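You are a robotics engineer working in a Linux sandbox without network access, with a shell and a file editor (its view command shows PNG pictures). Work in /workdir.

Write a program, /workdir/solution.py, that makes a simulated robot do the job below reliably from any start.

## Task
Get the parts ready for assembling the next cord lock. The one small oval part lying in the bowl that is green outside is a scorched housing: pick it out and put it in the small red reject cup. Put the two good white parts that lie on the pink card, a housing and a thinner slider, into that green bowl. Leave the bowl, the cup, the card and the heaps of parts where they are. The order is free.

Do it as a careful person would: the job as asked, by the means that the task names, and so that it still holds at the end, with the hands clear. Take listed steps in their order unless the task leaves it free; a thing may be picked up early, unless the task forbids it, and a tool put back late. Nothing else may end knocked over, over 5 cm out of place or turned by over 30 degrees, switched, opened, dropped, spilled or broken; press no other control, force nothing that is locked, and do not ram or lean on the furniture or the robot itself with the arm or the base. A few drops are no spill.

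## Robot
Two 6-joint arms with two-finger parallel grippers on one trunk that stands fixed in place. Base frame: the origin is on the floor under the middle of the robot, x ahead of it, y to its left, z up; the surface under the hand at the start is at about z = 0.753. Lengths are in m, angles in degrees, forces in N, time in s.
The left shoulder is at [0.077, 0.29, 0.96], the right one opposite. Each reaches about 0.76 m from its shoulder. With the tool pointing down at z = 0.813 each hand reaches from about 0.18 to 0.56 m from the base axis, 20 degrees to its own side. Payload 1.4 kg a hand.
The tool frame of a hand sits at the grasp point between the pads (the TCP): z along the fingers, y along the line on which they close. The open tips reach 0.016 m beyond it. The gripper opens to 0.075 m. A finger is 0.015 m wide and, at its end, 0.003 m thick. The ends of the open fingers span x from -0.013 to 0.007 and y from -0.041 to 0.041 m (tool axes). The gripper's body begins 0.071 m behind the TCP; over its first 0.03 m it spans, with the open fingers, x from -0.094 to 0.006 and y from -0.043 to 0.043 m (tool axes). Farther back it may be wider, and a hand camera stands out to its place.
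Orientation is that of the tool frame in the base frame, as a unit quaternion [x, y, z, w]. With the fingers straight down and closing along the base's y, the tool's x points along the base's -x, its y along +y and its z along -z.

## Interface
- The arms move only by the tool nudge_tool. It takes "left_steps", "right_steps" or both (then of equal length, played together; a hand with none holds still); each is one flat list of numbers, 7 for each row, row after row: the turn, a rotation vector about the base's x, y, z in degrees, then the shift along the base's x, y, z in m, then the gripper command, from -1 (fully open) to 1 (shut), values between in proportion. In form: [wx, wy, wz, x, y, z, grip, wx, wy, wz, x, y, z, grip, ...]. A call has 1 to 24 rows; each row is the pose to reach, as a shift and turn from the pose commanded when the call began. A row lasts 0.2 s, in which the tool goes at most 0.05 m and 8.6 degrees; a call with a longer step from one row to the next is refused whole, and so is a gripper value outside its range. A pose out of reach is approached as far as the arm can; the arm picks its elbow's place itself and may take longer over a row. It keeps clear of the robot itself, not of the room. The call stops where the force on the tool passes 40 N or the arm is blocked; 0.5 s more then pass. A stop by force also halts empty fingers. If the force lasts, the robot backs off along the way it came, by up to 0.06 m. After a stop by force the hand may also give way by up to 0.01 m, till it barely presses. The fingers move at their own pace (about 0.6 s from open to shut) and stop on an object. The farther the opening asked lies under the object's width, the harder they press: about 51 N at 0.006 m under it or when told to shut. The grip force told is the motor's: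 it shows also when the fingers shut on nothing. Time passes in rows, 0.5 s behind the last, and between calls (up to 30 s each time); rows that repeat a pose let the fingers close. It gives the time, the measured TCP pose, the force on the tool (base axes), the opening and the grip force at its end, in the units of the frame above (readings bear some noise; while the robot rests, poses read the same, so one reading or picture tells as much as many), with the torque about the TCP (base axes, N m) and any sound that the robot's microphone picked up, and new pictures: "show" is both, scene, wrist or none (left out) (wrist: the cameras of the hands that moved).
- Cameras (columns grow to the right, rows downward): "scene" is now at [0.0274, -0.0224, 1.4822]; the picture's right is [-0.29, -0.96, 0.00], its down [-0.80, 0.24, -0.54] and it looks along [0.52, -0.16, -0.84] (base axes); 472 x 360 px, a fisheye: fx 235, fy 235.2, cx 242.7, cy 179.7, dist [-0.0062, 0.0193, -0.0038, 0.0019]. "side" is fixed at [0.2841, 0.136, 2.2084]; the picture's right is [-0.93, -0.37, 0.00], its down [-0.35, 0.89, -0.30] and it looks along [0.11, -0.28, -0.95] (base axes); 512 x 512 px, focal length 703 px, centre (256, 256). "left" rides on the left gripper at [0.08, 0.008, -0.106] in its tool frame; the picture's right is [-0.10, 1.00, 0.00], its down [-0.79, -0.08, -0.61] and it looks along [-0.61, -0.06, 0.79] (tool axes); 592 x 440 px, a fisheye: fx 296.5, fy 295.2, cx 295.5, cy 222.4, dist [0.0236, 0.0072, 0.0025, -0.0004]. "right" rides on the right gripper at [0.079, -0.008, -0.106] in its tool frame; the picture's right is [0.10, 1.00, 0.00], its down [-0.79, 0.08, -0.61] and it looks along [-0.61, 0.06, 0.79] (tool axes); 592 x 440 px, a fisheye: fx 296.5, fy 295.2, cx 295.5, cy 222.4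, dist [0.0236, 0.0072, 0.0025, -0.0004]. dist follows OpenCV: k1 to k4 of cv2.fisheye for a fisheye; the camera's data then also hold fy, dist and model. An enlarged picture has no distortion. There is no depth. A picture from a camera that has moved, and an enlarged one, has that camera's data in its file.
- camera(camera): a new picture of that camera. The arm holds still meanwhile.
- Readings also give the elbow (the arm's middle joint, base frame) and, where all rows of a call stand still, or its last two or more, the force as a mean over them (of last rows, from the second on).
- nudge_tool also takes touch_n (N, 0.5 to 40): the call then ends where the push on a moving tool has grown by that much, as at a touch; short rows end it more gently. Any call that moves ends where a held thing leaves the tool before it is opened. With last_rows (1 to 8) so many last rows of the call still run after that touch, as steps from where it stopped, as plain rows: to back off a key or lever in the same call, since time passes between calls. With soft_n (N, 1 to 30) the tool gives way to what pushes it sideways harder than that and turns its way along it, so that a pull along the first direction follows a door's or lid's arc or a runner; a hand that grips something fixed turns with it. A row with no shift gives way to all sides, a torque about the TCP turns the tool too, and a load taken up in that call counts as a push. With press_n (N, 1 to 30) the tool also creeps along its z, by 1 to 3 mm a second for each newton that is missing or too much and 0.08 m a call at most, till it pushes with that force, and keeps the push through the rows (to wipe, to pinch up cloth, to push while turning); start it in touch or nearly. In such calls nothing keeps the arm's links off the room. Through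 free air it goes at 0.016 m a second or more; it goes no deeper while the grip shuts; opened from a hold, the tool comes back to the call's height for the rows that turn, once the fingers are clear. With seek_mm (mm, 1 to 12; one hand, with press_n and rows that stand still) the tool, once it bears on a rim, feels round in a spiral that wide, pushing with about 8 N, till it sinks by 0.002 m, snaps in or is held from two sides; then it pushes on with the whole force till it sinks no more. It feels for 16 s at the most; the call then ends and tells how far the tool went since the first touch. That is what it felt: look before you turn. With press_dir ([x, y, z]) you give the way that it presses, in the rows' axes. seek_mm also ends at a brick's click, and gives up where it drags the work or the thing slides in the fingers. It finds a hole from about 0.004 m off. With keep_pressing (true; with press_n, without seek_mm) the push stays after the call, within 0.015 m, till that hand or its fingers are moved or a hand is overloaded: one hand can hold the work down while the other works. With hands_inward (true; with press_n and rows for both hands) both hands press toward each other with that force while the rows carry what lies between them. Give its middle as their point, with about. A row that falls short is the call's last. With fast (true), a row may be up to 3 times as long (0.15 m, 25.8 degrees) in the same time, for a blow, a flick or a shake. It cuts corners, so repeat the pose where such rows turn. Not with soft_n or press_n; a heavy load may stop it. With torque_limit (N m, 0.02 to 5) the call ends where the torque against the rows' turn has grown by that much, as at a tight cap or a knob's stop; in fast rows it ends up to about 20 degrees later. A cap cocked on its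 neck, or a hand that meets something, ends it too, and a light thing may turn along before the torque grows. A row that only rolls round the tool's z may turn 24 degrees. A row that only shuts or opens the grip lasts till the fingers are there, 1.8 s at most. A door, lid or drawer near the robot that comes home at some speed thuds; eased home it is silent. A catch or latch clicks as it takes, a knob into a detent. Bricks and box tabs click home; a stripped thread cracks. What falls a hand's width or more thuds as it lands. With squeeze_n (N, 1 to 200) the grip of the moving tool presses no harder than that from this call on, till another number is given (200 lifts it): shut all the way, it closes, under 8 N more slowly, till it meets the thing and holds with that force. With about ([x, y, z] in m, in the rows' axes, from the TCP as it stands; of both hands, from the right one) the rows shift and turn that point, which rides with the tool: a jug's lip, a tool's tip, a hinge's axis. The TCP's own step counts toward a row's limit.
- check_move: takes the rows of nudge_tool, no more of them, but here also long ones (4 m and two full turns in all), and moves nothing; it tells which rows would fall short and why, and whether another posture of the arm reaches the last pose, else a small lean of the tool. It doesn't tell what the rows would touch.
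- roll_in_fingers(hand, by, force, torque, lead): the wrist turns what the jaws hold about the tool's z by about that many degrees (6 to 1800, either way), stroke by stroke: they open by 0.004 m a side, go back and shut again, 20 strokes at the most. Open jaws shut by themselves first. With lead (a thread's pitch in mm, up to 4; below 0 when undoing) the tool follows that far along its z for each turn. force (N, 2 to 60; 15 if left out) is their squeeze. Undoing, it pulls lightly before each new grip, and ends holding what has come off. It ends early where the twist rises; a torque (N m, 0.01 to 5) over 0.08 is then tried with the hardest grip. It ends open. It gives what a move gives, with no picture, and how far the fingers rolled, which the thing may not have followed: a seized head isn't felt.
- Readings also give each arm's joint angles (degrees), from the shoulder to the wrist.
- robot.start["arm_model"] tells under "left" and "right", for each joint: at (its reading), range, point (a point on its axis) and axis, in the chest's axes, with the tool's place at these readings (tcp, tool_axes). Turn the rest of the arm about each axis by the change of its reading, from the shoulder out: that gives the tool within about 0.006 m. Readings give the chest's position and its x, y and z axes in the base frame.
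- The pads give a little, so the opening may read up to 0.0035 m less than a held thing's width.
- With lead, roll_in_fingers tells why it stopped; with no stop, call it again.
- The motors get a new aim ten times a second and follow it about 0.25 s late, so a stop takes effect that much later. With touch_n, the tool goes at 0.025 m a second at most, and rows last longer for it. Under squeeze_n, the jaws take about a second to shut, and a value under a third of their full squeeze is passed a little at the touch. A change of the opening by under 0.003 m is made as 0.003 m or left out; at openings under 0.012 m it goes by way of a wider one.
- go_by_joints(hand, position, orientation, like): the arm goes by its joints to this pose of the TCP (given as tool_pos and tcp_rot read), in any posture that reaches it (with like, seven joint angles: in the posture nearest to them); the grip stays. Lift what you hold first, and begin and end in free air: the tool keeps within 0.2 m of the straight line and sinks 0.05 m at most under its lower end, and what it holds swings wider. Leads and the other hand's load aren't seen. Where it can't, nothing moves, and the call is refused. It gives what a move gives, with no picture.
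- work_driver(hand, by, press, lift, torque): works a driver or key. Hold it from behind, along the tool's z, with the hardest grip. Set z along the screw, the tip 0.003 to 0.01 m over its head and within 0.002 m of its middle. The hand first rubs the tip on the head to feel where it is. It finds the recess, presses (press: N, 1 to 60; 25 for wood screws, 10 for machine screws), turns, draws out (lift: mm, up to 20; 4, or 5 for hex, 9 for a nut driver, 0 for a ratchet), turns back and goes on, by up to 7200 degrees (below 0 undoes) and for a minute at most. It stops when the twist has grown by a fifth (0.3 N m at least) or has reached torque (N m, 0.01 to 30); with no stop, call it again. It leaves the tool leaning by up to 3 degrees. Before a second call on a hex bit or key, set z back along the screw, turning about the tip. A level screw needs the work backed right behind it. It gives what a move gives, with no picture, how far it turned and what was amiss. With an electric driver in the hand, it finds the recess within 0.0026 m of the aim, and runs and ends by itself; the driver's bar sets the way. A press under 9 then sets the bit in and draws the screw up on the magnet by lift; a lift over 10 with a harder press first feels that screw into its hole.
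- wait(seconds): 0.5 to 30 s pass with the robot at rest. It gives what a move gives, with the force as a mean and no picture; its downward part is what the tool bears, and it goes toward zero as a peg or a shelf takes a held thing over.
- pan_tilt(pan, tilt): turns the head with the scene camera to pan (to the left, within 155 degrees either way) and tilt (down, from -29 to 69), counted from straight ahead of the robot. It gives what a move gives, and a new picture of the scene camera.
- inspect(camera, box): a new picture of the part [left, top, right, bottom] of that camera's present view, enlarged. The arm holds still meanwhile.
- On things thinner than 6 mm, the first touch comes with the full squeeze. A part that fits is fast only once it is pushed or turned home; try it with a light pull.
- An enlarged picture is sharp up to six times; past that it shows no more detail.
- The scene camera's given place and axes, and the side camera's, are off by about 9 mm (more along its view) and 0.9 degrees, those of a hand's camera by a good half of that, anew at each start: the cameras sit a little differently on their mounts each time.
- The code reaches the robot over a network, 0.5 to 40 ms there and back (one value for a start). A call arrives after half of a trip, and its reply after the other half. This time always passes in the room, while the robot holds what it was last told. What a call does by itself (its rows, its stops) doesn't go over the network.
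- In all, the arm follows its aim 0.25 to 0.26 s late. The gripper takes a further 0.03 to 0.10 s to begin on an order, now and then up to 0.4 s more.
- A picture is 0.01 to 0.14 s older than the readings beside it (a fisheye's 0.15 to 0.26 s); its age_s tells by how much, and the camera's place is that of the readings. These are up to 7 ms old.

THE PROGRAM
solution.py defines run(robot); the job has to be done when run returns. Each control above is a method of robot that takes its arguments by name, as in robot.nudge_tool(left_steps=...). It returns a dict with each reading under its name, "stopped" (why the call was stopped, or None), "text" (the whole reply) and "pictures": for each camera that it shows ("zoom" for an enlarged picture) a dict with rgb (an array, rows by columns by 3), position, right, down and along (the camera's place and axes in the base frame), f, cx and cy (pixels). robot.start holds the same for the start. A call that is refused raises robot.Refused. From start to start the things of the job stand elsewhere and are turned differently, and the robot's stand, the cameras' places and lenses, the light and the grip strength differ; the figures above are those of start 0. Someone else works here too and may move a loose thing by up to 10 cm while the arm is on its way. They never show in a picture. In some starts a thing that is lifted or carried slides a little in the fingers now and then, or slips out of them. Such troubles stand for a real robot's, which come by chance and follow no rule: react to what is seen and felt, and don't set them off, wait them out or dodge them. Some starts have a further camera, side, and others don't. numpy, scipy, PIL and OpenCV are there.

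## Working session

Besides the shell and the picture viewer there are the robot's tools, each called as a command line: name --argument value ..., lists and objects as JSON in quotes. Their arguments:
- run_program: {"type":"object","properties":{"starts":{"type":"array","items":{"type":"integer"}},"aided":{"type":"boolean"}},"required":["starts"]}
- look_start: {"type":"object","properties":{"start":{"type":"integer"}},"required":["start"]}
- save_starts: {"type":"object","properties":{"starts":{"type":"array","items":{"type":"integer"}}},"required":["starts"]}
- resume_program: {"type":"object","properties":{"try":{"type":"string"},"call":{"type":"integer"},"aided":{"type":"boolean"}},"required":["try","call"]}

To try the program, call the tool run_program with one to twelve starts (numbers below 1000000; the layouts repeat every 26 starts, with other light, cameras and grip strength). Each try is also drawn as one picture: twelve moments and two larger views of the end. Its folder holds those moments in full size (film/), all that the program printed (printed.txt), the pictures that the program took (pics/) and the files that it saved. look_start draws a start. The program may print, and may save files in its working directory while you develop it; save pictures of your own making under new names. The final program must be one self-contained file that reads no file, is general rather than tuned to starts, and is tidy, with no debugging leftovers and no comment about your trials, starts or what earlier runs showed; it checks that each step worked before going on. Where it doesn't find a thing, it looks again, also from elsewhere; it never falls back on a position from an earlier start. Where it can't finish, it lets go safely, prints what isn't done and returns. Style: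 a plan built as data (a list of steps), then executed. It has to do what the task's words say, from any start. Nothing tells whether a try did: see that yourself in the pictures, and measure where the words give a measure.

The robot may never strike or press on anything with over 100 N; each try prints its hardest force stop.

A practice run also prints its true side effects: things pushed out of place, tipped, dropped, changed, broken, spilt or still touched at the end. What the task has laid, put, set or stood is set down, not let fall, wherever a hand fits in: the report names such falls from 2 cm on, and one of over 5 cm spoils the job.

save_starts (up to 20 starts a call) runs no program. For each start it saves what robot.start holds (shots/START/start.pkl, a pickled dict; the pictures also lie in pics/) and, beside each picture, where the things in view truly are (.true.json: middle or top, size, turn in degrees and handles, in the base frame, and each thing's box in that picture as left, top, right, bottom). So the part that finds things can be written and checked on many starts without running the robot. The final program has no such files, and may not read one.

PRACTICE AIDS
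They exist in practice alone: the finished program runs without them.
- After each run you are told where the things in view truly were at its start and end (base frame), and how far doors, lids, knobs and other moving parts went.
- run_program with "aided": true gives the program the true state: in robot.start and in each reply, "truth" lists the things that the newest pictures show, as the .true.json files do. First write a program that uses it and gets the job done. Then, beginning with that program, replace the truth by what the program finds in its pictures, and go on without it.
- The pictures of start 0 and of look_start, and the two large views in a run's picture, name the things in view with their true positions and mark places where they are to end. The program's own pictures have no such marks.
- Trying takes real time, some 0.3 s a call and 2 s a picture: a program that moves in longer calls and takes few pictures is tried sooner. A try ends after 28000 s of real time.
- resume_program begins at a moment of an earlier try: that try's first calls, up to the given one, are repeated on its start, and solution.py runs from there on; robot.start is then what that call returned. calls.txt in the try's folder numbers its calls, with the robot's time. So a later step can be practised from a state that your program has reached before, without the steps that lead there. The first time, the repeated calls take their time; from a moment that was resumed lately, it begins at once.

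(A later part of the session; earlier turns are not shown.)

```bash
cd /workdir && ls && wc -l src/*.py && cat dev/build.sh && cat src/a_head.py && cat src/e_job.py
```

```text
dev
pics
runs
shots
solution.py
src
src_bak1
src_bak2
start0
  195 src/a_head.py
  287 src/b_vision.py
  184 src/c_parts.py
  402 src/d_arm.py
  425 src/e_job.py
 1493 total
#!/bin/bash
# build.sh [dev]
cd /workdir
python - "$1" <<'P'
import glob,sys
s='\n\n\n'.join(open(f).read().strip('\n') for f in sorted(glob.glob('src/*.py')))+'\n'
if sys.argv[1]=='dev': s+=open('dev/devlog.py').read()
open('solution.py','w').write(s); compile(s,'solution.py','exec'); print(s.count('\n'),'lines')
P
"""Get the parts ready for the next cord lock.

The scorched housing goes from the green bowl into the red cup; the good housing and the
slider go from the pink card into the bowl.  The arms' readings are off by millimetres and
degrees, so every picture of a hand camera is levelled on the rims and the card's edges, and
the parts are measured in it against the fingertips.  Lengths are in m, angles in radians.
"""
import copy
from contextlib import contextmanager
from dataclasses import dataclass, replace
from functools import cache
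from itertools import product

import cv2
import numpy as np
from scipy.ndimage import map_coordinates, uniform_filter1d
from scipy.optimize import least_squares, minimize
from scipy.spatial.transform import Rotation

DEG = np.pi / 180
UP = np.array([0.0, 0.0, 1.0])
TABLE = 0.75
GROUND = TABLE + 0.001      # what a part lies on outside the vessels
CLOTH = TABLE + 0.0033      # where the cloth stops a fingertip


# ---------------------------------------------------------------- the things of the job

@dataclass(frozen=True)
class Vessel:
    """A round vessel, white inside.  Heights count from the table."""
    name: str
    radius: float          # of the white inside, at the rim
    height: float
    floor: float
    floor_radius: float
    wall: tuple            # middle line of the wall as (radius, height) points
    hue: tuple             # direction of the outside's colour in (red, blue) tone
    berth: float           # how far aside of the middle a part is laid, to leave room for another


@dataclass(frozen=True)
class Card:
    name: str
    length: float
    width: float
    height: float


@dataclass(frozen=True)
class Part:
    """A flat oval part with two cord holes."""
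    name: str
    length: float
    width: float
    height: float
    roundness: tuple       # of its two long sides: 1 for an ellipse, less for squarer corners
    bevel: float           # radius of its rounded upper and lower edges
    hole_shift: float      # of the holes, toward the first of these sides
    cuts: tuple            # dark slots in its face, as x from and to, y from and to
    notched: bool = False  # one long side has a gap, into which a fingertip's corner would sink
    scorched: bool = False


BOWL = Vessel("green bowl", 0.0614, 0.050, 0.008, 0.026,
              ((0.028, 0.006), (0.046, 0.022), (0.061, 0.048)), (-0.7, -0.7), 0.0135)
CUP = Vessel("red cup", 0.0381, 0.0365, 0.007, 0.031,
             ((0.035, 0.002), (0.037, 0.034)), (1.0, 0.0), 0.0)
CARD = Card("pink card", 0.1267, 0.076, 0.001)
HOUSING = Part("good housing", 0.0257, 0.0169, 0.0063, (0.78, 0.83), 0.0013, -0.0007,
               ((-0.0022, -0.0012, -0.0027, 0.0013), (0.0012, 0.0022, -0.0027, 0.0013)))
SCORCHED = replace(HOUSING, name="scorched housing", scorched=True)
SLIDER = Part("slider", 0.0226, 0.014, 0.004, (0.84, 0.62), 0.0005, 0.0009,
              ((-0.0017, 0.0017, 0.001, 0.007),), notched=True)
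REJECT = replace(SLIDER, name="earlier reject")
VESSELS = (BOWL, CUP)
LANDMARKS = (BOWL, CUP, CARD)
HOLE_RADIUS, HOLE_OFFSET, HOLE_DEPTH = 0.0024, 0.0056, 0.0003


@dataclass(frozen=True)
class Spot:
    """Where a part lies: its middle, the direction of its length and what it lies on."""
    part: Part
    xy: np.ndarray
    yaw: float
    level: float
    vessel: Vessel = None
    score: float = 0.0

    @property
    def stop(self):
        """The height at which a fingertip meets the ground here."""
        return max(self.level, CLOTH)

    def gap(self, points):
        """How far plane points lie outside the part."""
        along, across = np.moveaxis(spin(points - self.xy, -self.yaw), -1, 0)
        straight = (self.part.length - self.part.width) / 2
        return np.hypot(np.maximum(np.abs(along) - straight, 0), across) - self.part.width / 2


# ---------------------------------------------------------------- geometry

def turn(vector):
    return Rotation.from_rotvec(vector).as_matrix()


def turn_vector(matrix):
    return Rotation.from_matrix(matrix).as_rotvec()


def heading(angle):
    return np.stack([np.cos(angle), np.sin(angle)], axis=-1)


def spin(points, angle):
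    """Plane points turned about the origin."""
    c, s = np.cos(angle), np.sin(angle)
    return np.asarray(points) @ np.array([[c, s], [-s, c]])


def at_level(xy, z):
    xy = np.asarray(xy, float)
    return np.concatenate([xy, np.full(xy.shape[:-1] + (1,), z)], axis=-1)


def circle(middle, radius, count):
    return np.asarray(middle)[:2] + radius * heading(np.linspace(0, 2 * np.pi, count, endpoint=False))


def distance(a, b):
    return float(np.linalg.norm(np.asarray(a)[:2] - np.asarray(b)[:2]))


def unit(vectors):
    return vectors / (np.linalg.norm(vectors, axis=-1, keepdims=True) + 1e-12)


def oval(part, count=48, inset=0.0):
    """Outline of a part, its length along x."""
    ring = heading(np.linspace(0, 2 * np.pi, count, endpoint=False))
    power = np.where(ring[:, 1:] > 0, *part.roundness)
    return np.sign(ring) * np.abs(ring) ** power * (np.array([part.length, part.width]) / 2 - inset)


def outline(thing, place):
    """Points on a vessel's rim or the card's edge at place (x, y, yaw), with inward normals."""
    if isinstance(thing, Vessel):
        inward = -heading(np.linspace(0, 2 * np.pi, int(thing.radius * 1300), endpoint=False))
        points = -inward * thing.radius
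    else:
        half = np.array([thing.length, thing.width]) / 2
        points, inward = [], []
        for normal in np.array([(1, 0), (-1, 0), (0, 1), (0, -1)]):
            edge = half * np.abs(normal[::-1])
            for share in np.linspace(-0.94, 0.94, int(edge.max() * 500)):
                points.append(-normal * half + share * edge)
                inward.append(normal)
        points, inward = spin(points, place[2]), spin(inward, place[2])
    return at_level(points + place[:2], TABLE + thing.height), at_level(inward, 0.0)


# ---------------------------------------------------------------- the gripper's shape (tool frame)

HEEL = np.array([0.007, 0.0, 0.016])        # the fingertip's corner on the camera's side
TOE = np.array([-0.005, 0.0, 0.016])        # and its other one
FINGER = np.array([(0.016, -0.005, 0.003), (-0.016, -0.032, 0.008),
                   (-0.040, -0.054, 0.020), (-0.060, -0.090, 0.030)])   # z, far x, thickness
APEX = np.array([0.0057, 0.0012, 0.0152])   # what the hand camera sees as a finger's point


def finger_points(opening, side, depths):
    """Points on the two faces of one finger at the given tool z."""
    far, thick = (np.interp(-depths, -FINGER[:, 0], FINGER[:, i]) for i in (1, 2))
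    return np.array([(x, side * (opening / 2 + y), z)
                     for z, far_x, t in zip(depths, far, thick)
                     for x in np.linspace(far_x, HEEL[0], 6) for y in (0.0, t)])


def box_points(low, high, count=5):
    axes = [np.linspace(a, b, count) for a, b in zip(low, high)]
    return np.stack(np.meshgrid(*axes), axis=-1).reshape(-1, 3)


BODY = box_points((-0.094, -0.050, -0.105), (0.006, 0.050, -0.062))
CAMERA_POD = box_points((0.060, -0.026, -0.130), (0.104, 0.026, -0.094), 4)


@cache
def hand_points(opening):
    depths = np.arange(FINGER[0, 0], FINGER[-1, 0], -0.004)
    return np.vstack([finger_points(opening, side, depths) for side in (-1, 1)] + [BODY, CAMERA_POD])


# ---------------------------------------------------------------- the job

OVERLOOKS = ((0.43, -0.05), (0.33, -0.30), (0.40, 0.25), (0.62, -0.15))     # together they cover the arms' reach
TRIES = 8
LOW = 0.02          # height of the fingertips over the ground for the last look before they touch
STRAY = 0.16        # farthest that a part may be from where it was last known


class GiveUp(Exception):
    """A step can't be done."""


class Job:
    """What is known of the table, and the skills that the plan's steps call."""

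    def __init__(self, robot):
        self.robot = robot
        self.arms = [Arm(robot, side) for side in ("right", "left")]
        self.places, self.spots, self.neighbours = {}, {}, []
        self.cloth = np.zeros(3)
        self.load, self.failed = None, []
        self.taken, self.placed = set(), set()

    # ---- looking

    def overlook(self, wanted):
        """Find landmarks with the head camera, and with the hands' where it shows too little."""
        for arm in self.arms:
            arm.park()
        missing, head = set(wanted), self.robot.start["pictures"]["scene"]["position"]
        for xy in map(np.array, OVERLOOKS):
            pan, tilt = np.arctan2(xy[1], xy[0]), np.arctan2(head[2] - TABLE, distance(xy, head))
            reply = self.robot.pan_tilt(pan=float(pan / DEG), tilt=float(min(tilt / DEG, 68)))
            box = frame(View(reply["pictures"]["scene"]), at_level(circle(xy, 0.3, 12), TABLE))
            view = View(self.robot.inspect(camera="scene", box=box)["pictures"]["zoom"]).balance(xy)
            places = find_landmarks(view, {}, xy, np.array([0.2 * DEG, 0.2 * DEG, 0.002]))[1]
            self.places.update({thing: places[thing] for thing in missing & set(places)})
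            missing -= set(places)
            if not missing:
                return
        for xy in map(np.array, OVERLOOKS):
            self.go_look(xy, xy, height=0.2)
            missing -= set(self.look(forget=missing))
            if not missing:
                return
        raise GiveUp("not found: " + ", ".join(thing.name for thing in missing))

    def look(self, forget=()):
        """Level the working arm on a picture of its camera; gives the landmarks that it shows."""
        arm = self.arm
        view = arm.view(self.robot.camera(camera=arm.side)["pictures"][arm.side]).balance(arm.position)
        doubt = np.array([1.2 * DEG, 1.2 * DEG, 0.005] if arm.levelled else [3 * DEG, 3 * DEG, 0.01])
        known = {thing: place for thing, place in self.places.items() if thing not in forget}
        error, places = find_landmarks(view, known, arm.position, doubt)
        if places:
            arm.correct(error)
        self.places.update(places)
        self.cloth = view.cloth
        return places

    def close_view(self, xy, reach, level):
        view = self.arm.zoom(at_level(circle(xy, reach + 0.025, 12), level))
        if view:
            view.cloth = self.cloth
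        return view

    def parts_near(self, xy, reach, level):
        view = self.close_view(xy, reach, level)
        return find_parts(view, self.places, xy, reach, level) if view else []

    def track(self, spot):
        """Measure a part again from close by; it keeps its spot where the fingers or a rim hide it."""
        view = self.close_view(spot.xy, 0.012, spot.level)
        return view and track_part(view, spot, 0.012) or spot

    def take_over(self, arm):
        for other in self.arms:
            if other is not arm:
                other.park()
        self.arm = arm

    def go_look(self, xy, then, swing=0, height=0.125):
        """Bring a camera over a place, with the arm that is best placed for it and for what follows."""
        offers = [(*lookout(arm, xy, swing, height), arm) for arm in ([self.arm] if self.load else self.arms)]
        cost, pose, arm = min(offers, key=lambda offer: offer[0] + min(lookout(offer[2], then)[0], 20)
                              + 1.5 * (offer[2] is not self.arm))
        if np.isfinite(cost):
            self.take_over(arm)
            arm.travel(pose)

    def visit(self, thing, then):
        """Look at a landmark from above, following it if it has been moved."""
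        for swing in (0, 60, -60, None, 0):
            if swing is None:
                self.overlook([thing])
                continue
            for _ in range(3):
                expected = self.places[thing][:2]
                self.go_look(expected, then, swing)
                if thing not in self.look():
                    break
                if distance(self.places[thing], expected) < 0.035:
                    return
        raise GiveUp(f"the {thing.name} can't be seen from near")

    def floor_of(self, thing, part=None):
        """The middle of a vessel's floor, or of the card, as a spot."""
        if thing is CARD:
            return Spot(part, self.places[thing][:2], 0.0, GROUND)
        return Spot(part, self.places[thing][:2], 0.0, TABLE + thing.floor, thing)

    def named(self, spot):
        """A spot whose housing is told by what has been moved so far, where that is surer than its looks."""
        if spot.part is HOUSING and spot.vessel is BOWL and not self.placed and HOUSING not in self.taken:
            return replace(spot, part=SCORCHED)
        if spot.part is SCORCHED and spot.vessel is not CUP and SCORCHED in self.placed:
            return replace(spot, part=HOUSING)
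        return spot

    def pick_out(self, part, xy, reach, level):
        """The part's spot, if the working arm's camera shows it near a place."""
        spots = [self.named(spot) for spot in self.parts_near(xy, reach, level)]
        for spot in spots:
            self.spots.setdefault(spot.part, spot)
        found = min((spot for spot in spots if spot.part == part), key=lambda spot: distance(spot.xy, xy), default=None)
        if found:
            self.spots[part] = found
            self.neighbours = [spot for spot in self.neighbours if distance(spot.xy, xy) > reach]
            self.neighbours += [spot for spot in spots if spot is not found]
        return found

    def locate(self, part, source, target):
        """Seek a part where it was last known, then all round that place and from other sides."""
        if not {source, target} <= set(self.places):
            raise GiveUp("its places aren't found")
        last, then = self.spots.get(part), self.places[target]
        home = last.vessel if last else source
        self.neighbours = []
        if last and distance(last.xy, self.arm.position) < 0.05 and self.arm.tip_height < HOVER + 0.03:
            self.look()
            found = self.pick_out(part, last.xy, 0.05, last.level)
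            if found:
                return found
        if home:
            self.visit(home, then)
            last = self.floor_of(home)
            found = self.pick_out(part, last.xy, 0.06 if home is CARD else 0.035, last.level)
            if found:
                return found
        for swing, height in ((0, 0.14), (70, 0.17), (-70, 0.17), (0, 0.22)):
            self.go_look(last.xy, then, swing, height)
            self.look()
            for xy in (last.xy, *circle(last.xy, STRAY - 0.06, 6)):
                found = self.pick_out(part, xy, 0.06, GROUND)
                if found:
                    return found
            for vessel in VESSELS:
                if swing == 0 and distance(self.places[vessel], last.xy) < STRAY + vessel.radius:
                    self.visit(vessel, then)
                    found = self.pick_out(part, self.places[vessel][:2], 0.035, TABLE + vessel.floor)
                    if found:
                        return found
        raise GiveUp(f"the {part.name} can't be seen")

    def sight(self, spot, reach):
        """Measure a part again from where the hand is now."""
        found = self.pick_out(spot.part, spot.xy, reach, spot.level)
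        if not found:
            raise Mishap(f"the {spot.part.name} isn't seen where it lay")
        return found

    def calibrate(self):
        """Find how the hand camera sits from where it sees the fingertips against the white bowl."""
        arm = self.arm
        arm.open(0.032)
        for swing in (0, 45, -45):
            cost, pose = lookout(arm, self.places[BOWL], swing)
            if arm.calibrated or not np.isfinite(cost):
                continue
            if not arm.levelled:
                arm.travel(pose)
                self.look()
            spot = self.floor_of(BOWL)
            stance = best_stance(arm, replace(spot, level=HOVER), free_options(arm, spot.xy, 0.032, swing=swing), {})
            if stance is None:
                continue
            ahead = 0.025 - (HOVER - TABLE - BOWL.height) * np.tan(32 * DEG + stance.lean)
            arm.travel(stance.pose(spot.xy + ahead * heading(stance.yaw), HOVER))
            arm.calibrate()

    # ---- handling

    def choose(self, arm, spot, options, others, load=None):
        """The best stance at a spot; yaws that have failed there count as dearer."""
        failed = [stance.yaw for stance, xy in self.failed if stance.arm is arm and distance(xy, spot.xy) < 0.04]
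        options = [(yaw, lean, opening, cost + 1.5 * sum(np.cos(yaw - other) > 0.8 for other in failed))
                   for yaw, lean, opening, cost in options]
        return best_stance(arm, spot, options, self.places, others, load)

    @contextmanager
    def attempt(self, stance, spot):
        """Counts a stance as failed unless the block runs through."""
        self.failed.append((stance, spot.xy))
        yield
        self.failed.pop()

    def plan_release(self, load, spot, others=()):
        arm = load.grasp.arm
        options = free_options(arm, spot.xy, round(load.width + 0.008, 3), load.grasp.lean)
        return self.choose(arm, spot, options, others, load)

    def plan_grasp(self, spot, target, arms):
        """The cheapest grasp, counting in how well that arm then reaches the target."""
        offers = []
        for arm in arms:
            grasp = self.choose(arm, spot, grasp_options(spot), self.neighbours)
            if grasp:
                release = self.plan_release(Load(spot, grasp), self.floor_of(target))
                offers.append((grasp.cost + (release.cost if release else 50) + 0.7 * (arm is not self.arm), grasp))
        if not offers:
            raise Mishap(f"no hand gets at the {spot.part.name}")
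        return min(offers, key=lambda offer: offer[0])[1]

    def approach(self, spot, target):
        """Bring the best hand over a part; gives the part's spot as seen from there, and the grasp."""
        grasp = self.plan_grasp(spot, target, self.arms)
        arm = grasp.arm
        self.take_over(arm)
        if not arm.calibrated:
            self.calibrate()
        if not arm.levelled:
            arm.travel(lookout(arm, spot.xy)[1])
            self.look()
        for reach in (0.05, 0.035):
            with self.attempt(grasp, spot):
                arm.open(grasp.opening)
                arm.travel(grasp.pose(spot.xy, HOVER))
                self.look()
                aim, yaw, spot = spot.xy, grasp.yaw, self.sight(spot, reach)
            grasp = self.plan_grasp(spot, target, [arm])
            if distance(spot.xy, aim) < 0.012 and np.cos(grasp.yaw - yaw) > 0.97:
                break
        arm.open(grasp.opening)
        arm.travel(grasp.pose(spot.xy, HOVER))
        return spot, grasp

    def close_in(self, spot, grasp, leeway):
        """Close the fingers step by step while the part is seen between them; gives its spot, and if it is held."""
        arm, width = self.arm, Load(spot, grasp).width
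        spot = self.track(spot)
        if any(np.abs(grasp.miss(spot)) > (leeway + 0.0015, (grasp.opening - width) / 2 - 0.0015)):
            return spot, False
        arm.open(width + 0.002)
        spot = self.track(spot)
        if abs(grasp.miss(spot)[0]) > leeway:
            return spot, False
        arm.shut(width)
        if abs(arm.opening + PADS_GIVE - width) > 0.0007:
            raise Mishap(f"the fingers don't have the {spot.part.name} by its sides")
        spot = self.track(spot)
        return spot, abs(grasp.miss(spot)[0]) < 1.2 * leeway

    def pinch(self, spot, grasp):
        """Set the fingers on the ground beside a part, aiming anew till they have it by its middle."""
        arm = self.arm
        arm.settle(grasp.pose(spot.xy, spot.stop + LOW), 0.005)
        spot = self.track(spot)
        aim, hold = spot.xy, spot.level + spot.part.height - spot.stop
        leeway = np.interp(grasp.lean, PINCH_LEANS, PINCH_LEEWAY) + (0.001 if hold > 0.0025 else 0.0)
        for landing in range(10):
            arm.touch_down(grasp.pose(aim, spot.stop))
            arm.feel_ground(spot.stop)
            spot, held = self.close_in(spot, grasp, leeway * max(1, landing / 6))
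            if held:
                return Load(spot, grasp)
            if abs(spot.yaw - grasp.yaw - Load(spot, grasp).angle) > 16 * DEG:
                raise Mishap(f"the {spot.part.name} has turned")
            aim = aim + spin(grasp.miss(spot), grasp.yaw) * (0.55 if landing else 0.85)
            arm.open(grasp.opening)
            arm.lift(spot.stop + LOW)
        raise Mishap(f"the fingers don't get beside the {spot.part.name}")

    def pick_up(self, spot, target):
        spot, grasp = self.approach(spot, target)
        with self.attempt(grasp, spot):
            self.load = self.pinch(spot, grasp)
            self.taken.add(spot.part)
            self.arm.lift()
            self.check_hold()

    def check_hold(self):
        if not self.arm.holding:
            raise Mishap(f"the {self.load.spot.part.name} has left the fingers")

    def set_down(self, stance, spot):
        """From over a spot, lower the load till it touches, and let go."""
        arm, part = self.arm, self.load.spot.part
        arm.settle(stance.pose(spot.xy, spot.stop + LOW), 0.004)
        self.check_hold()
        arm.touch_down(stance.pose(spot.xy, spot.stop))
        self.spots[part], self.load = replace(spot, part=part, xy=spot.xy + stance.offset), None
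        arm.open(stance.opening)
        arm.lift()

    def hover_over(self, vessel, others=()):
        """Carry the load over a vessel, following it if it has been moved; None if it is out of reach."""
        for _ in range(3):
            spot = self.floor_of(vessel)
            stance = self.plan_release(self.load, spot, others)
            if stance is None:
                return None
            with self.attempt(stance, spot):
                self.arm.travel(stance.pose(spot.xy, HOVER))
            self.check_hold()
            if vessel not in self.look():
                self.visit(vessel, spot.xy)
            elif distance(self.places[vessel], spot.xy) < 0.015:
                return stance
        raise Mishap(f"the {vessel.name} isn't where it was")

    def put_in(self, vessel):
        """Lay the load on a free part of a vessel's floor, or else where the other hand can fetch it."""
        stance = self.hover_over(vessel)
        if stance:
            floor = self.floor_of(vessel)
            stance = self.hover_over(vessel, self.parts_near(floor.xy, 0.028, floor.level))
        if stance is None:
            return self.lay_aside()
        floor = self.floor_of(vessel)
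        with self.attempt(stance, floor):
            self.arm.settle(stance.pose(floor.xy, TABLE + vessel.height + 0.008), 0.003)
            self.set_down(stance, floor)

    def lay_aside(self):
        """Lay the load on a free stretch of the card, or else back where it was taken."""
        self.visit(CARD, self.places[CARD])
        card = self.places[CARD]
        others = self.parts_near(card[:2], 0.06, GROUND)
        spots = [Spot(None, card[:2] + along * heading(card[2]), 0.0, GROUND) for along in (0.0, -0.04, 0.04)]
        for spot in [spot for spot in spots if all(other.gap(spot.xy) > 0.02 for other in others)] + [self.load.spot]:
            stance = self.plan_release(self.load, spot, others)
            if stance:
                self.arm.travel(stance.pose(spot.xy, HOVER))
                return self.set_down(stance, spot)
        raise Mishap("there is no place to lay it down")

    def recover(self):
        """After a mishap: note where a lost part fell, and get the hand clear."""
        arm = self.arm
        arm.rest()
        if self.load and not arm.holding:
            part = self.load.spot.part
            self.spots[part], self.load = Spot(part, arm.position[:2], 0.0, GROUND), None
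        if not self.load and arm.opening < 0.03:
            arm.open(max(arm.opening + 0.006, 0.028))
        arm.lift()

    # ---- the plan's steps

    def survey(self):
        self.overlook(LANDMARKS)

    def bring(self, part, source, target):
        """See to it that a part lies in the target vessel; it is done when it has been seen there."""
        for _ in range(8):
            if self.load:
                self.put_in(target)
            elif self.locate(part, source, target).vessel is target:
                self.placed.add(part)
                self.failed.clear()
                return
            else:
                self.pick_up(self.spots[part], target)
        raise GiveUp("it doesn't stay there")

    def withdraw(self):
        if self.load:
            self.lay_aside()
        for arm in self.arms:
            arm.park()


@dataclass(frozen=True)
class Step:
    words: str
    action: object
    things: tuple = ()


PLAN = [
    Step("find the bowl, the cup and the card", Job.survey),
    Step("put the scorched housing in the red cup", Job.bring, (SCORCHED, BOWL, CUP)),
    Step("put the good housing in the green bowl", Job.bring, (HOUSING, CARD, BOWL)),
    Step("put the slider in the green bowl", Job.bring, (SLIDER, CARD, BOWL)),
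    Step("see that the good housing is still in the bowl", Job.bring, (HOUSING, CARD, BOWL)),
]
WITHDRAW = Step("let go and take the hands away", Job.withdraw)


def carry_out(job, step):
    """Do a step, taking it up again after a mishap; gives None, or why it isn't done."""
    reason = None
    for _ in range(TRIES):
        try:
            if reason:
                job.recover()
            step.action(job, *step.things)
            return None
        except (Mishap, job.robot.Refused) as mishap:
            reason = str(mishap)
            print(f"Looking again: {reason}.")
        except GiveUp as obstacle:
            return str(obstacle)
    return reason


def run(robot):
    job, undone = Job(robot), []
    for step in PLAN + [WITHDRAW]:
        reason = carry_out(job, step)
        if reason:
            undone.append(f"{step.words} ({reason})")
            carry_out(job, WITHDRAW)
    print("Not done: " + "; ".join(undone) if undone else "Done.")
```

```bash
cd /workdir && cat src/d_arm.py
```

```text
# ---------------------------------------------------------------- the arms

HOVER = TABLE + BOWL.height + 0.03      # fingertips at this height pass over the vessels
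WIDEST = 0.075
SQUEEZE = 3.0       # N, to hold a part: a hard pinch on its upper edge squeezes it out
SHOVE = 25.0        # N, to slide the fingertips over the ground
TOUCH = 5.0         # N upward, more than the joints' friction makes
STEP = 0.006        # of the way down to the ground
PADS_GIVE = 0.0004
PACES = {False: (0.035, 6 * DEG), True: (0.007, 2.5 * DEG)}     # longest row, by whether a part is held
FOLDED = 154        # degrees at the elbow, where the wrist meets the shoulder


class Mishap(Exception):
    """A step didn't work; looking again and repeating it may help."""


def shortfall(value, wanted, scale):
    """A cost that grows as a value falls under the wanted one."""
    return (np.maximum(wanted - value, 0) / scale) ** 2


class Chain:
    """An arm's joints, worked out for many postures at once."""

    def __init__(self, start, side):
        model, chest = start["arm_model"][side], np.transpose(start["chest axes"])
        self.used = np.linalg.norm(model["axis"], axis=1) > 0.5
        self.home = np.array(model["at"])[self.used] * DEG
        self.limits = np.array(model["range"])[self.used].T * DEG
        self.points = np.array(model["point"])[self.used] @ chest.T + start["chest position"]
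        self.axes = unit(np.array(model["axis"])[self.used] @ chest.T)
        self.tcp = chest @ model["tcp"] + start["chest position"]
        self.tool = Rotation.from_matrix(chest @ np.transpose(model["tool_axes"])).as_matrix()

    def forward(self, joints):
        """The tool's positions and rotations, and a point and the direction of each joint's axis."""
        rotation, shift, points, axes = np.tile(np.eye(3), (len(joints), 1, 1)), 0.0, [], []
        for point, axis, angles in zip(self.points, self.axes, (joints - self.home).T):
            points.append(rotation @ point + shift)
            axes.append(rotation @ axis)
            rotation = rotation @ turn(np.outer(angles, axis))
            shift = points[-1] - rotation @ point
        return rotation @ self.tcp + shift, rotation @ self.tool, np.stack(points, 1), np.stack(axes, 1)

    def solve(self, positions, rotations):
        """Joint angles for the poses, and whether they reach them."""
        joints = np.tile(self.home, (len(positions), 1))
        for _ in range(30):
            position, rotation, points, axes = self.forward(joints)
            miss = np.hstack([positions - position, 0.2 * turn_vector(rotations @ rotation.swapaxes(1, 2))])
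            effect = np.concatenate([np.cross(axes, position[:, None] - points), 0.2 * axes], axis=2)
            step = np.linalg.solve(effect @ effect.swapaxes(1, 2) + 1e-4 * np.eye(6), effect @ miss[..., None])[..., 0]
            joints = np.clip(joints + step / np.maximum(np.abs(step).max(axis=1, keepdims=True) / 0.4, 1), *self.limits)
        return joints, np.linalg.norm(miss, axis=1) < 0.001

    def strain(self, positions, rotations):
        """A cost for poses near a joint's stop or the stretched or folded arm; infinite for those beyond."""
        joints, reached = self.solve(positions, rotations)
        room = np.minimum(joints - self.limits[0], self.limits[1] - joints).min(axis=1) / DEG
        bend = joints[:, 2] / DEG
        cost = shortfall(room, 15, 8) + shortfall(bend, 42, 15) + shortfall(FOLDED - bend, 12, 6)
        return np.where(reached & (room > 4) & (bend > 14) & (bend < FOLDED), cost, np.inf)


class Arm:
    """One arm.  Its poses are its readings, corrected by what its camera has shown of the table."""

    def __init__(self, robot, side):
        self.robot, self.side = robot, side
        self.chain = Chain(robot.start, side)
        self.tilt, self.shift = np.eye(3), np.zeros(3)
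        self.mount = np.zeros(3)            # shift of the camera, in the tool frame
        self.levelled = self.calibrated = self.parked = False
        self.grip = -1.0
        self.reply = robot.start
        self.eye = View(robot.start["pictures"][side])      # the camera, in the tool frame
        self.eye.position = (self.eye.position - self.position) @ self.rotation
        self.eye.axes = self.rotation.T @ self.eye.axes

    def reading(self, name):
        return np.array(self.reply[f"{self.side}_{name}"], float)

    @property
    def position(self):
        return self.reading("tool_pos") + self.shift

    @property
    def rotation(self):
        return self.tilt @ Rotation.from_quat(self.reading("tcp_rot")).as_matrix()

    @property
    def opening(self):
        return float(self.reading("opening"))

    @property
    def holding(self):
        return self.grip == 1.0 and self.opening > 0.0015

    @property
    def tip_height(self):
        upward = self.rotation[2]
        return self.position[2] + min(HEEL @ upward, TOE @ upward) - abs(upward[1]) * self.opening / 2

    def as_read(self, positions, rotations):
        return positions - self.shift, self.tilt.T @ rotations

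    def correct(self, error):
        self.tilt = turn([error[0], error[1], 0.0]) @ self.tilt
        self.shift = self.shift + error[2] * UP
        self.levelled = True

    def feel_ground(self, level):
        """The fingertips touch this level: that tells their height and, seen steeply, their way from the camera."""
        ray = unit(self.rotation @ (APEX - self.eye.position - self.mount))
        rise = np.clip(level - self.tip_height, -0.006, 0.006)
        step = ray * ray[2] * rise / (ray[2] ** 2 + 0.45)
        self.shift, self.mount = self.shift + np.append(step[:2], rise), self.mount - step @ self.rotation

    def view(self, picture):
        """A picture of this hand's camera, placed as the hand is, with the gripper masked."""
        view, position, rotation = View(picture), self.position, self.rotation
        view.position = position + self.tilt @ (view.position - self.reading("tool_pos")) + rotation @ self.mount
        view.axes, view.pivot = self.tilt @ view.axes, position
        margin = int(view.focal[0] * (0.008 if self.calibrated else 0.035))
        for side, depths in product((-1, 1), (FINGER[:2, 0], FINGER[1:, 0])):
            view.hide(finger_points(self.opening, side, depths) @ rotation.T + position, margin)
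        view.hide(BODY @ rotation.T + position, 3 * margin)
        return view

    def zoom(self, points):
        """An enlarged view of these points; None if they are out of sight."""
        box = frame(self.eye, (points - self.position) @ self.rotation - self.mount)
        return box and self.view(self.robot.inspect(camera=self.side, box=box)["pictures"]["zoom"])

    def calibrate(self):
        """Shift the camera's mount so that the fingertips, seen against white, are where they belong."""
        rotation = self.rotation
        tips = np.array([APEX * (1, side, 1) + (0, side * self.opening / 2, 0) for side in (-1, 1)])
        tips = tips @ rotation.T + self.position
        view = self.zoom(np.vstack([tips + 0.02 * axis for axis in (*rotation.T, *-rotation.T)]))
        pixels = [find_apex(view, tip, tip - 0.01 * rotation[:, 2]) for tip in tips]
        if any(pixel is None for pixel in pixels):
            return
        per_metre = view.focal[0] / np.linalg.norm(tips[0] - view.position)
        fit = least_squares(lambda shift: np.append((view.project(tips - rotation @ shift) - pixels) / per_metre / 0.0004,
                                                    shift / 0.004), np.zeros(3), x_scale=0.001)
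        if fit.cost < 8:
            self.mount, self.calibrated = fit.x, True

    def row(self, shift, rotation):
        return [float(value) for value in (*turn_vector(rotation) / DEG, *shift, self.grip)]

    def play(self, shifts, turns, **options):
        """Go through shifts and turns that count from the pose as it is now."""
        self.parked = False
        shift, rotation = np.zeros(3), np.eye(3)
        for first in range(0, len(shifts), 22):
            rows = [self.row(shifts[i] - shift, turns[i] @ rotation.T) for i in range(len(shifts))[first:first + 22]]
            self.reply = self.robot.nudge_tool(**{f"{self.side}_steps": sum(rows + rows[-1:] * 2, [])}, **options)
            if self.reply["stopped"]:
                raise Mishap(f"the {self.side} arm stopped: {self.reply['stopped']}")
            shift, rotation = shifts[first + len(rows) - 1], turns[first + len(rows) - 1]

    def nudge(self, shift, twist=(0.0, 0.0, 0.0), pace=0.015, **options):
        longest, widest = PACES[self.holding]
        count = int(max(np.linalg.norm(shift) / min(pace, longest), np.linalg.norm(twist) / widest)) + 1
        shares = np.arange(1, count + 1)[:, None] / count
        self.play(shares * shift, turn(shares * twist), **options)

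    def miss(self, pose):
        return pose[0] - self.position, turn_vector(pose[1] @ self.rotation.T)

    def settle(self, pose, tolerance):
        """Go straight to a pose, and on by what is missing while friction holds the arm back."""
        for _ in range(6):
            shift, twist = self.miss(pose)
            if np.linalg.norm(shift * (1, 1, 0.5)) < tolerance and np.linalg.norm(twist) < 2 * DEG + 5 * tolerance:
                return
            self.nudge(shift, twist)
        if np.linalg.norm(self.miss(pose)[0]) > 0.012:
            raise Mishap(f"the {self.side} arm doesn't get to its place")

    def lift(self, height=HOVER):
        for _ in range(4):
            if self.tip_height < height - 0.006:
                self.nudge(UP * (height + 0.006 - self.tip_height), pace=0.012)

    def way_to(self, pose, count):
        """Shifts and turns that swing the joints evenly to a pose, without sinking on the way."""
        start = self.reading("joint angles")[self.chain.used] * DEG
        goal = self.chain.solve(*self.as_read(pose[0][None], pose[1][None]))[0][0]
        positions, rotations = self.chain.forward(np.linspace(start, goal, count))[:2]
        positions[:, 2] = np.maximum(positions[:, 2], np.linspace(*positions[[0, -1], 2], count))
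        return positions - positions[0], rotations @ rotations[0].T

    def gets_down_to(self, pose):
        """Ask the robot whether its own body lets the hand come down to a pose."""
        shifts, turns = self.way_to((pose[0] + 0.08 * UP, pose[1]), 7)
        rows = [self.row(*step) for step in zip(shifts, turns)] + [self.row(shifts[-1] - 0.09 * UP, turns[-1])]
        reply = self.robot.check_move(**{f"{self.side}_steps": sum(rows, [])})
        return str(len(rows)) not in reply.get(f"{self.side} hand would fall short", "").split("(")[0]

    def travel(self, pose):
        """Rise clear, then go to a pose at an even pace."""
        self.lift()
        shift, twist = self.miss(pose)
        if np.linalg.norm(shift) > 0.03 or np.linalg.norm(twist) > 10 * DEG:
            shifts, turns = self.way_to(pose, 201)
            turned = np.linalg.norm(turn_vector(turns[1:] @ turns[:-1].swapaxes(1, 2)), axis=1)
            moved = np.linalg.norm(np.diff(shifts, axis=0), axis=1)
            rows = np.cumsum((np.column_stack([moved, turned]) / PACES[self.holding]).max(axis=1))
            marks = 1 + np.searchsorted(rows, np.linspace(0, rows[-1], int(rows[-1]) + 2)[1:])
            self.play(shifts[marks], turns[marks])
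        self.settle(pose, 0.005)

    def dip(self, depth):
        """Lower the hand from the shoulder, which gives most; that doesn't push the fingers along the ground."""
        reach = self.position - self.chain.points[1]
        twist = unit(np.cross(UP, reach)) * depth / np.linalg.norm(reach[:2])
        self.nudge(np.cross(twist, reach), twist, pace=0.004)

    def touch_down(self, pose):
        """Step down toward a pose, keeping over it, till the ground holds the hand up; then ease off.

        Empty fingers are set down firmly, a held part only just."""
        pressed = 0.0
        for _ in range(20):
            (shift, twist), before = self.miss(pose), self.position[2]
            if self.holding and shift[2] > (-0.004 if pressed else -0.001):
                break
            if shift[2] < -0.003 and not pressed:
                self.nudge(np.append(shift[:2], -STEP), twist, pace=0.004)
            else:
                self.dip(STEP)
            sunk = max(before - self.position[2], 0.0)
            pressed = pressed + STEP - sunk if sunk < 0.4 * STEP else 0.0
            if pressed > (0.007 if self.reading("contact_force")[2] > TOUCH else 0.04):
                break
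        self.nudge(UP * 0.005, pace=0.004)
        if abs(self.miss(pose)[0][2]) > 0.012:
            raise Mishap(f"the {self.side} hand meets the ground at a wrong height")

    def open(self, width):
        grip = 1 - 2 * width / WIDEST
        if grip != self.grip:
            self.grip = grip
            self.nudge(np.zeros(3), squeeze_n=SHOVE)

    def shut(self, width):
        """Close lightly on a thing of that width, easing off the ground while it holds the fingertips back."""
        self.grip = 1.0
        for ease in (0.0, 0.003, 0.003, 0.003):
            self.nudge(UP * ease, squeeze_n=SQUEEZE)
            if self.opening < width:
                return

    def rest(self):
        self.reply = self.robot.wait(seconds=1.5)

    def park(self):
        """Go up and to this arm's own side, out of the other's way and the head camera's view."""
        if not self.parked:
            self.travel(tool_poses(np.array([0.25, 0.42 * np.sign(self.chain.points[0, 1]), 1.01]), 0.0, 0.0))
            self.parked = True


# ---------------------------------------------------------------- choosing how to hold the hand

LEANS = np.arange(0, 46, 5) * DEG
# Leaning fingers reach the ground with their heel only.  By lean: how far ahead of the heel
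# a thin part is best pinched, and by how much that may be missed.
PINCH_LEANS = np.array([0, 5, 10, 15, 20]) * DEG
PINCH_AHEAD = (0.0050, 0.0025, 0.0010, 0.0005, 0.0003)
PINCH_LEEWAY = (0.0028, 0.0024, 0.0018, 0.0015, 0.0013)


def tool_poses(point, yaw, lean):
    """Poses that pinch at a point on the ground, the fingers leaning forward along the yaw."""
    rotation = Rotation.from_euler("ZY", np.stack([yaw, np.negative(lean)], axis=-1)).as_matrix() * (-1, 1, -1)
    ahead = heading(yaw) * np.interp(lean, PINCH_LEANS, PINCH_AHEAD)[..., None]
    return point - rotation @ HEEL - at_level(ahead, 0.0), rotation


@dataclass(frozen=True)
class Stance:
    """How a hand stands at a spot, with its fingers opened so far."""
    arm: Arm
    yaw: float
    lean: float
    opening: float
    offset: np.ndarray
    cost: float

    def pose(self, xy, z):
        return tool_poses(at_level(xy[:2] + self.offset, z), self.yaw, self.lean)

    def miss(self, spot):
        """How far a spot lies ahead and aside of where the hand would pinch it now."""
        return spin(self.arm.miss(self.pose(spot.xy, spot.stop))[0][:2], -self.yaw)


@dataclass(frozen=True)
class Load:
    """A part in the fingers: where and how it was taken."""
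    spot: Spot
    grasp: Stance

    @property
    def angle(self):
        """Between the part's length and the hand's yaw, once the fingers have squared it."""
        return round((self.spot.yaw - self.grasp.yaw) / (np.pi / 2)) * np.pi / 2

    @property
    def width(self):
        return self.spot.part.width if abs(np.cos(self.angle)) > 0.5 else self.spot.part.length


def wall_gap(points, inside, places):
    """For each set of points, its least gap to the vessels; it dips into the one named, if any."""
    height, gap = points[..., 2] - TABLE, np.ones(points.shape[:-1])
    for vessel in (vessel for vessel in VESSELS if vessel in places):
        radius = np.linalg.norm(points[..., :2] - places[vessel][:2], axis=-1)
        radii, heights = np.transpose(vessel.wall)
        aside = np.interp(height, heights, radii) - radius if vessel is inside else radius - vessel.radius
        gap = np.minimum(gap, np.maximum(height - vessel.height, aside - 0.002))
    return gap.min(axis=-1)


def part_gap(points, others):
    """For each set of points, its least gap to the parts at these spots."""
    gap = np.ones(points.shape[:-1])
    for other in others:
        gap = np.minimum(gap, np.maximum(points[..., 2] - other.level - other.part.height, other.gap(points[..., :2])))
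    return gap.min(axis=-1)


def best_stance(arm, spot, options, places, others=(), load=None):
    """The cheapest of the options (yaw, lean, opening, cost) at a spot, or None.

    With a load, the stance also gets the offset from the spot at which there is most room."""
    yaws, leans, openings, costs = np.transpose(options)
    point = at_level(spot.xy, spot.stop)
    positions, rotations = tool_poses(point, yaws, leans)
    costs = costs + np.maximum(*(arm.chain.strain(*arm.as_read(positions + rise * UP, rotations))
                                 for rise in (0.0, HOVER - spot.stop)))
    berths, berth_costs, best = np.zeros((1, 2)), 0.0, None
    if load and spot.vessel:
        berths = np.array(list(product(np.linspace(-0.015, 0.015, 7), np.linspace(-0.018, 0.018, 9))))
        berth_costs = (berths[:, 0] / 0.025) ** 2 + ((np.abs(berths[:, 1]) - spot.vessel.berth) / 0.01) ** 2
    for i in np.argsort(costs):
        if costs[i] >= (best.cost if best else np.inf):
            break
        points = hand_points(openings[i]) @ rotations[i].T + positions[i]
        offsets = at_level(spin(berths, yaws[i] + (load.angle if load else 0.0)), 0.0)[:, None]
        walls, parts = wall_gap(points + offsets, spot.vessel, places), part_gap(points + offsets, others)
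        if load:
            rim = point + at_level(spin(oval(load.spot.part, 16), yaws[i] + load.angle), 0.0) + offsets
            walls = np.minimum(walls, wall_gap(rim, spot.vessel, places) + 0.002)
            parts = np.minimum(parts, part_gap(rim, others) - 0.005)
        camera = positions[i] + rotations[i] @ arm.eye.position + 0.01 * UP
        sight = wall_gap(np.linspace(point + FACE * UP, camera, 40), spot.vessel, places)
        total = (costs[i] + berth_costs + np.where(walls < -0.001, np.inf, shortfall(walls, 0.005, 0.002))
                 + shortfall(np.maximum(parts, -0.007), 0.004, 0.003)
                 + np.clip(1 - sight / 0.008, 0, 2) * (0.5 if load else 3.0))
        stance = Stance(arm, yaws[i], leans[i], openings[i], offsets[total.argmin(), 0, :2], total.min())
        if stance.cost < (best.cost if best else np.inf) and arm.gets_down_to(stance.pose(spot.xy, spot.stop)):
            best = stance
    return best


def grasp_options(spot):
    """Ways to take a part: best with upright fingers, across its width or, if notched, by its ends."""
    options = []
    for quarter, skew, lean in product(range(4), (-12, -6, 0, 6, 12), LEANS):
        yaw, by_ends = spot.yaw + (quarter * 90 + skew) * DEG, quarter % 2
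        opening = (spot.part.length if by_ends else spot.part.width) + (0.013 if spot.vessel or by_ends else 0.02)
        cost = (lean / (20 * DEG)) ** 2 + (skew / (6 if by_ends else 12)) ** 2
        if spot.part.notched:
            cost += 0.0 if by_ends else 3.0 + lean / (2 * DEG)
        else:
            cost += 1.5 if by_ends else 0.0
        options.append((yaw, lean, opening, cost))
    return options


def free_options(arm, xy, opening, lean=0.0, swing=0):
    """Ways to hold the hand at any yaw; best is that lean, and that swing (degrees) from straight out."""
    outward = np.arctan2(*(xy[:2] - arm.chain.points[0, :2])[::-1])
    return [(outward + angle * DEG, each, opening,
             ((each - lean) / (20 * DEG)) ** 2 + ((angle - swing) / (30 if swing else 80)) ** 2)
            for angle, each in product(range(-90, 91, 15), (-10 * DEG, -5 * DEG, *LEANS))]


def lookout(arm, xy, swing=0, height=0.125):
    """The cost of a pose that points at a place on the table from that height, and the pose."""
    yaws, leans, _, costs = np.transpose(free_options(arm, xy, 0.0, swing=swing))
    positions, rotations = tool_poses(at_level(xy[:2], TABLE), yaws, leans)
    positions = positions - rotations[:, :, 2] * (height / np.cos(leans))[:, None]
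    costs = costs + arm.chain.strain(*arm.as_read(positions, rotations))
    best = costs.argmin()
    return costs[best], (positions[best], rotations[best])
```

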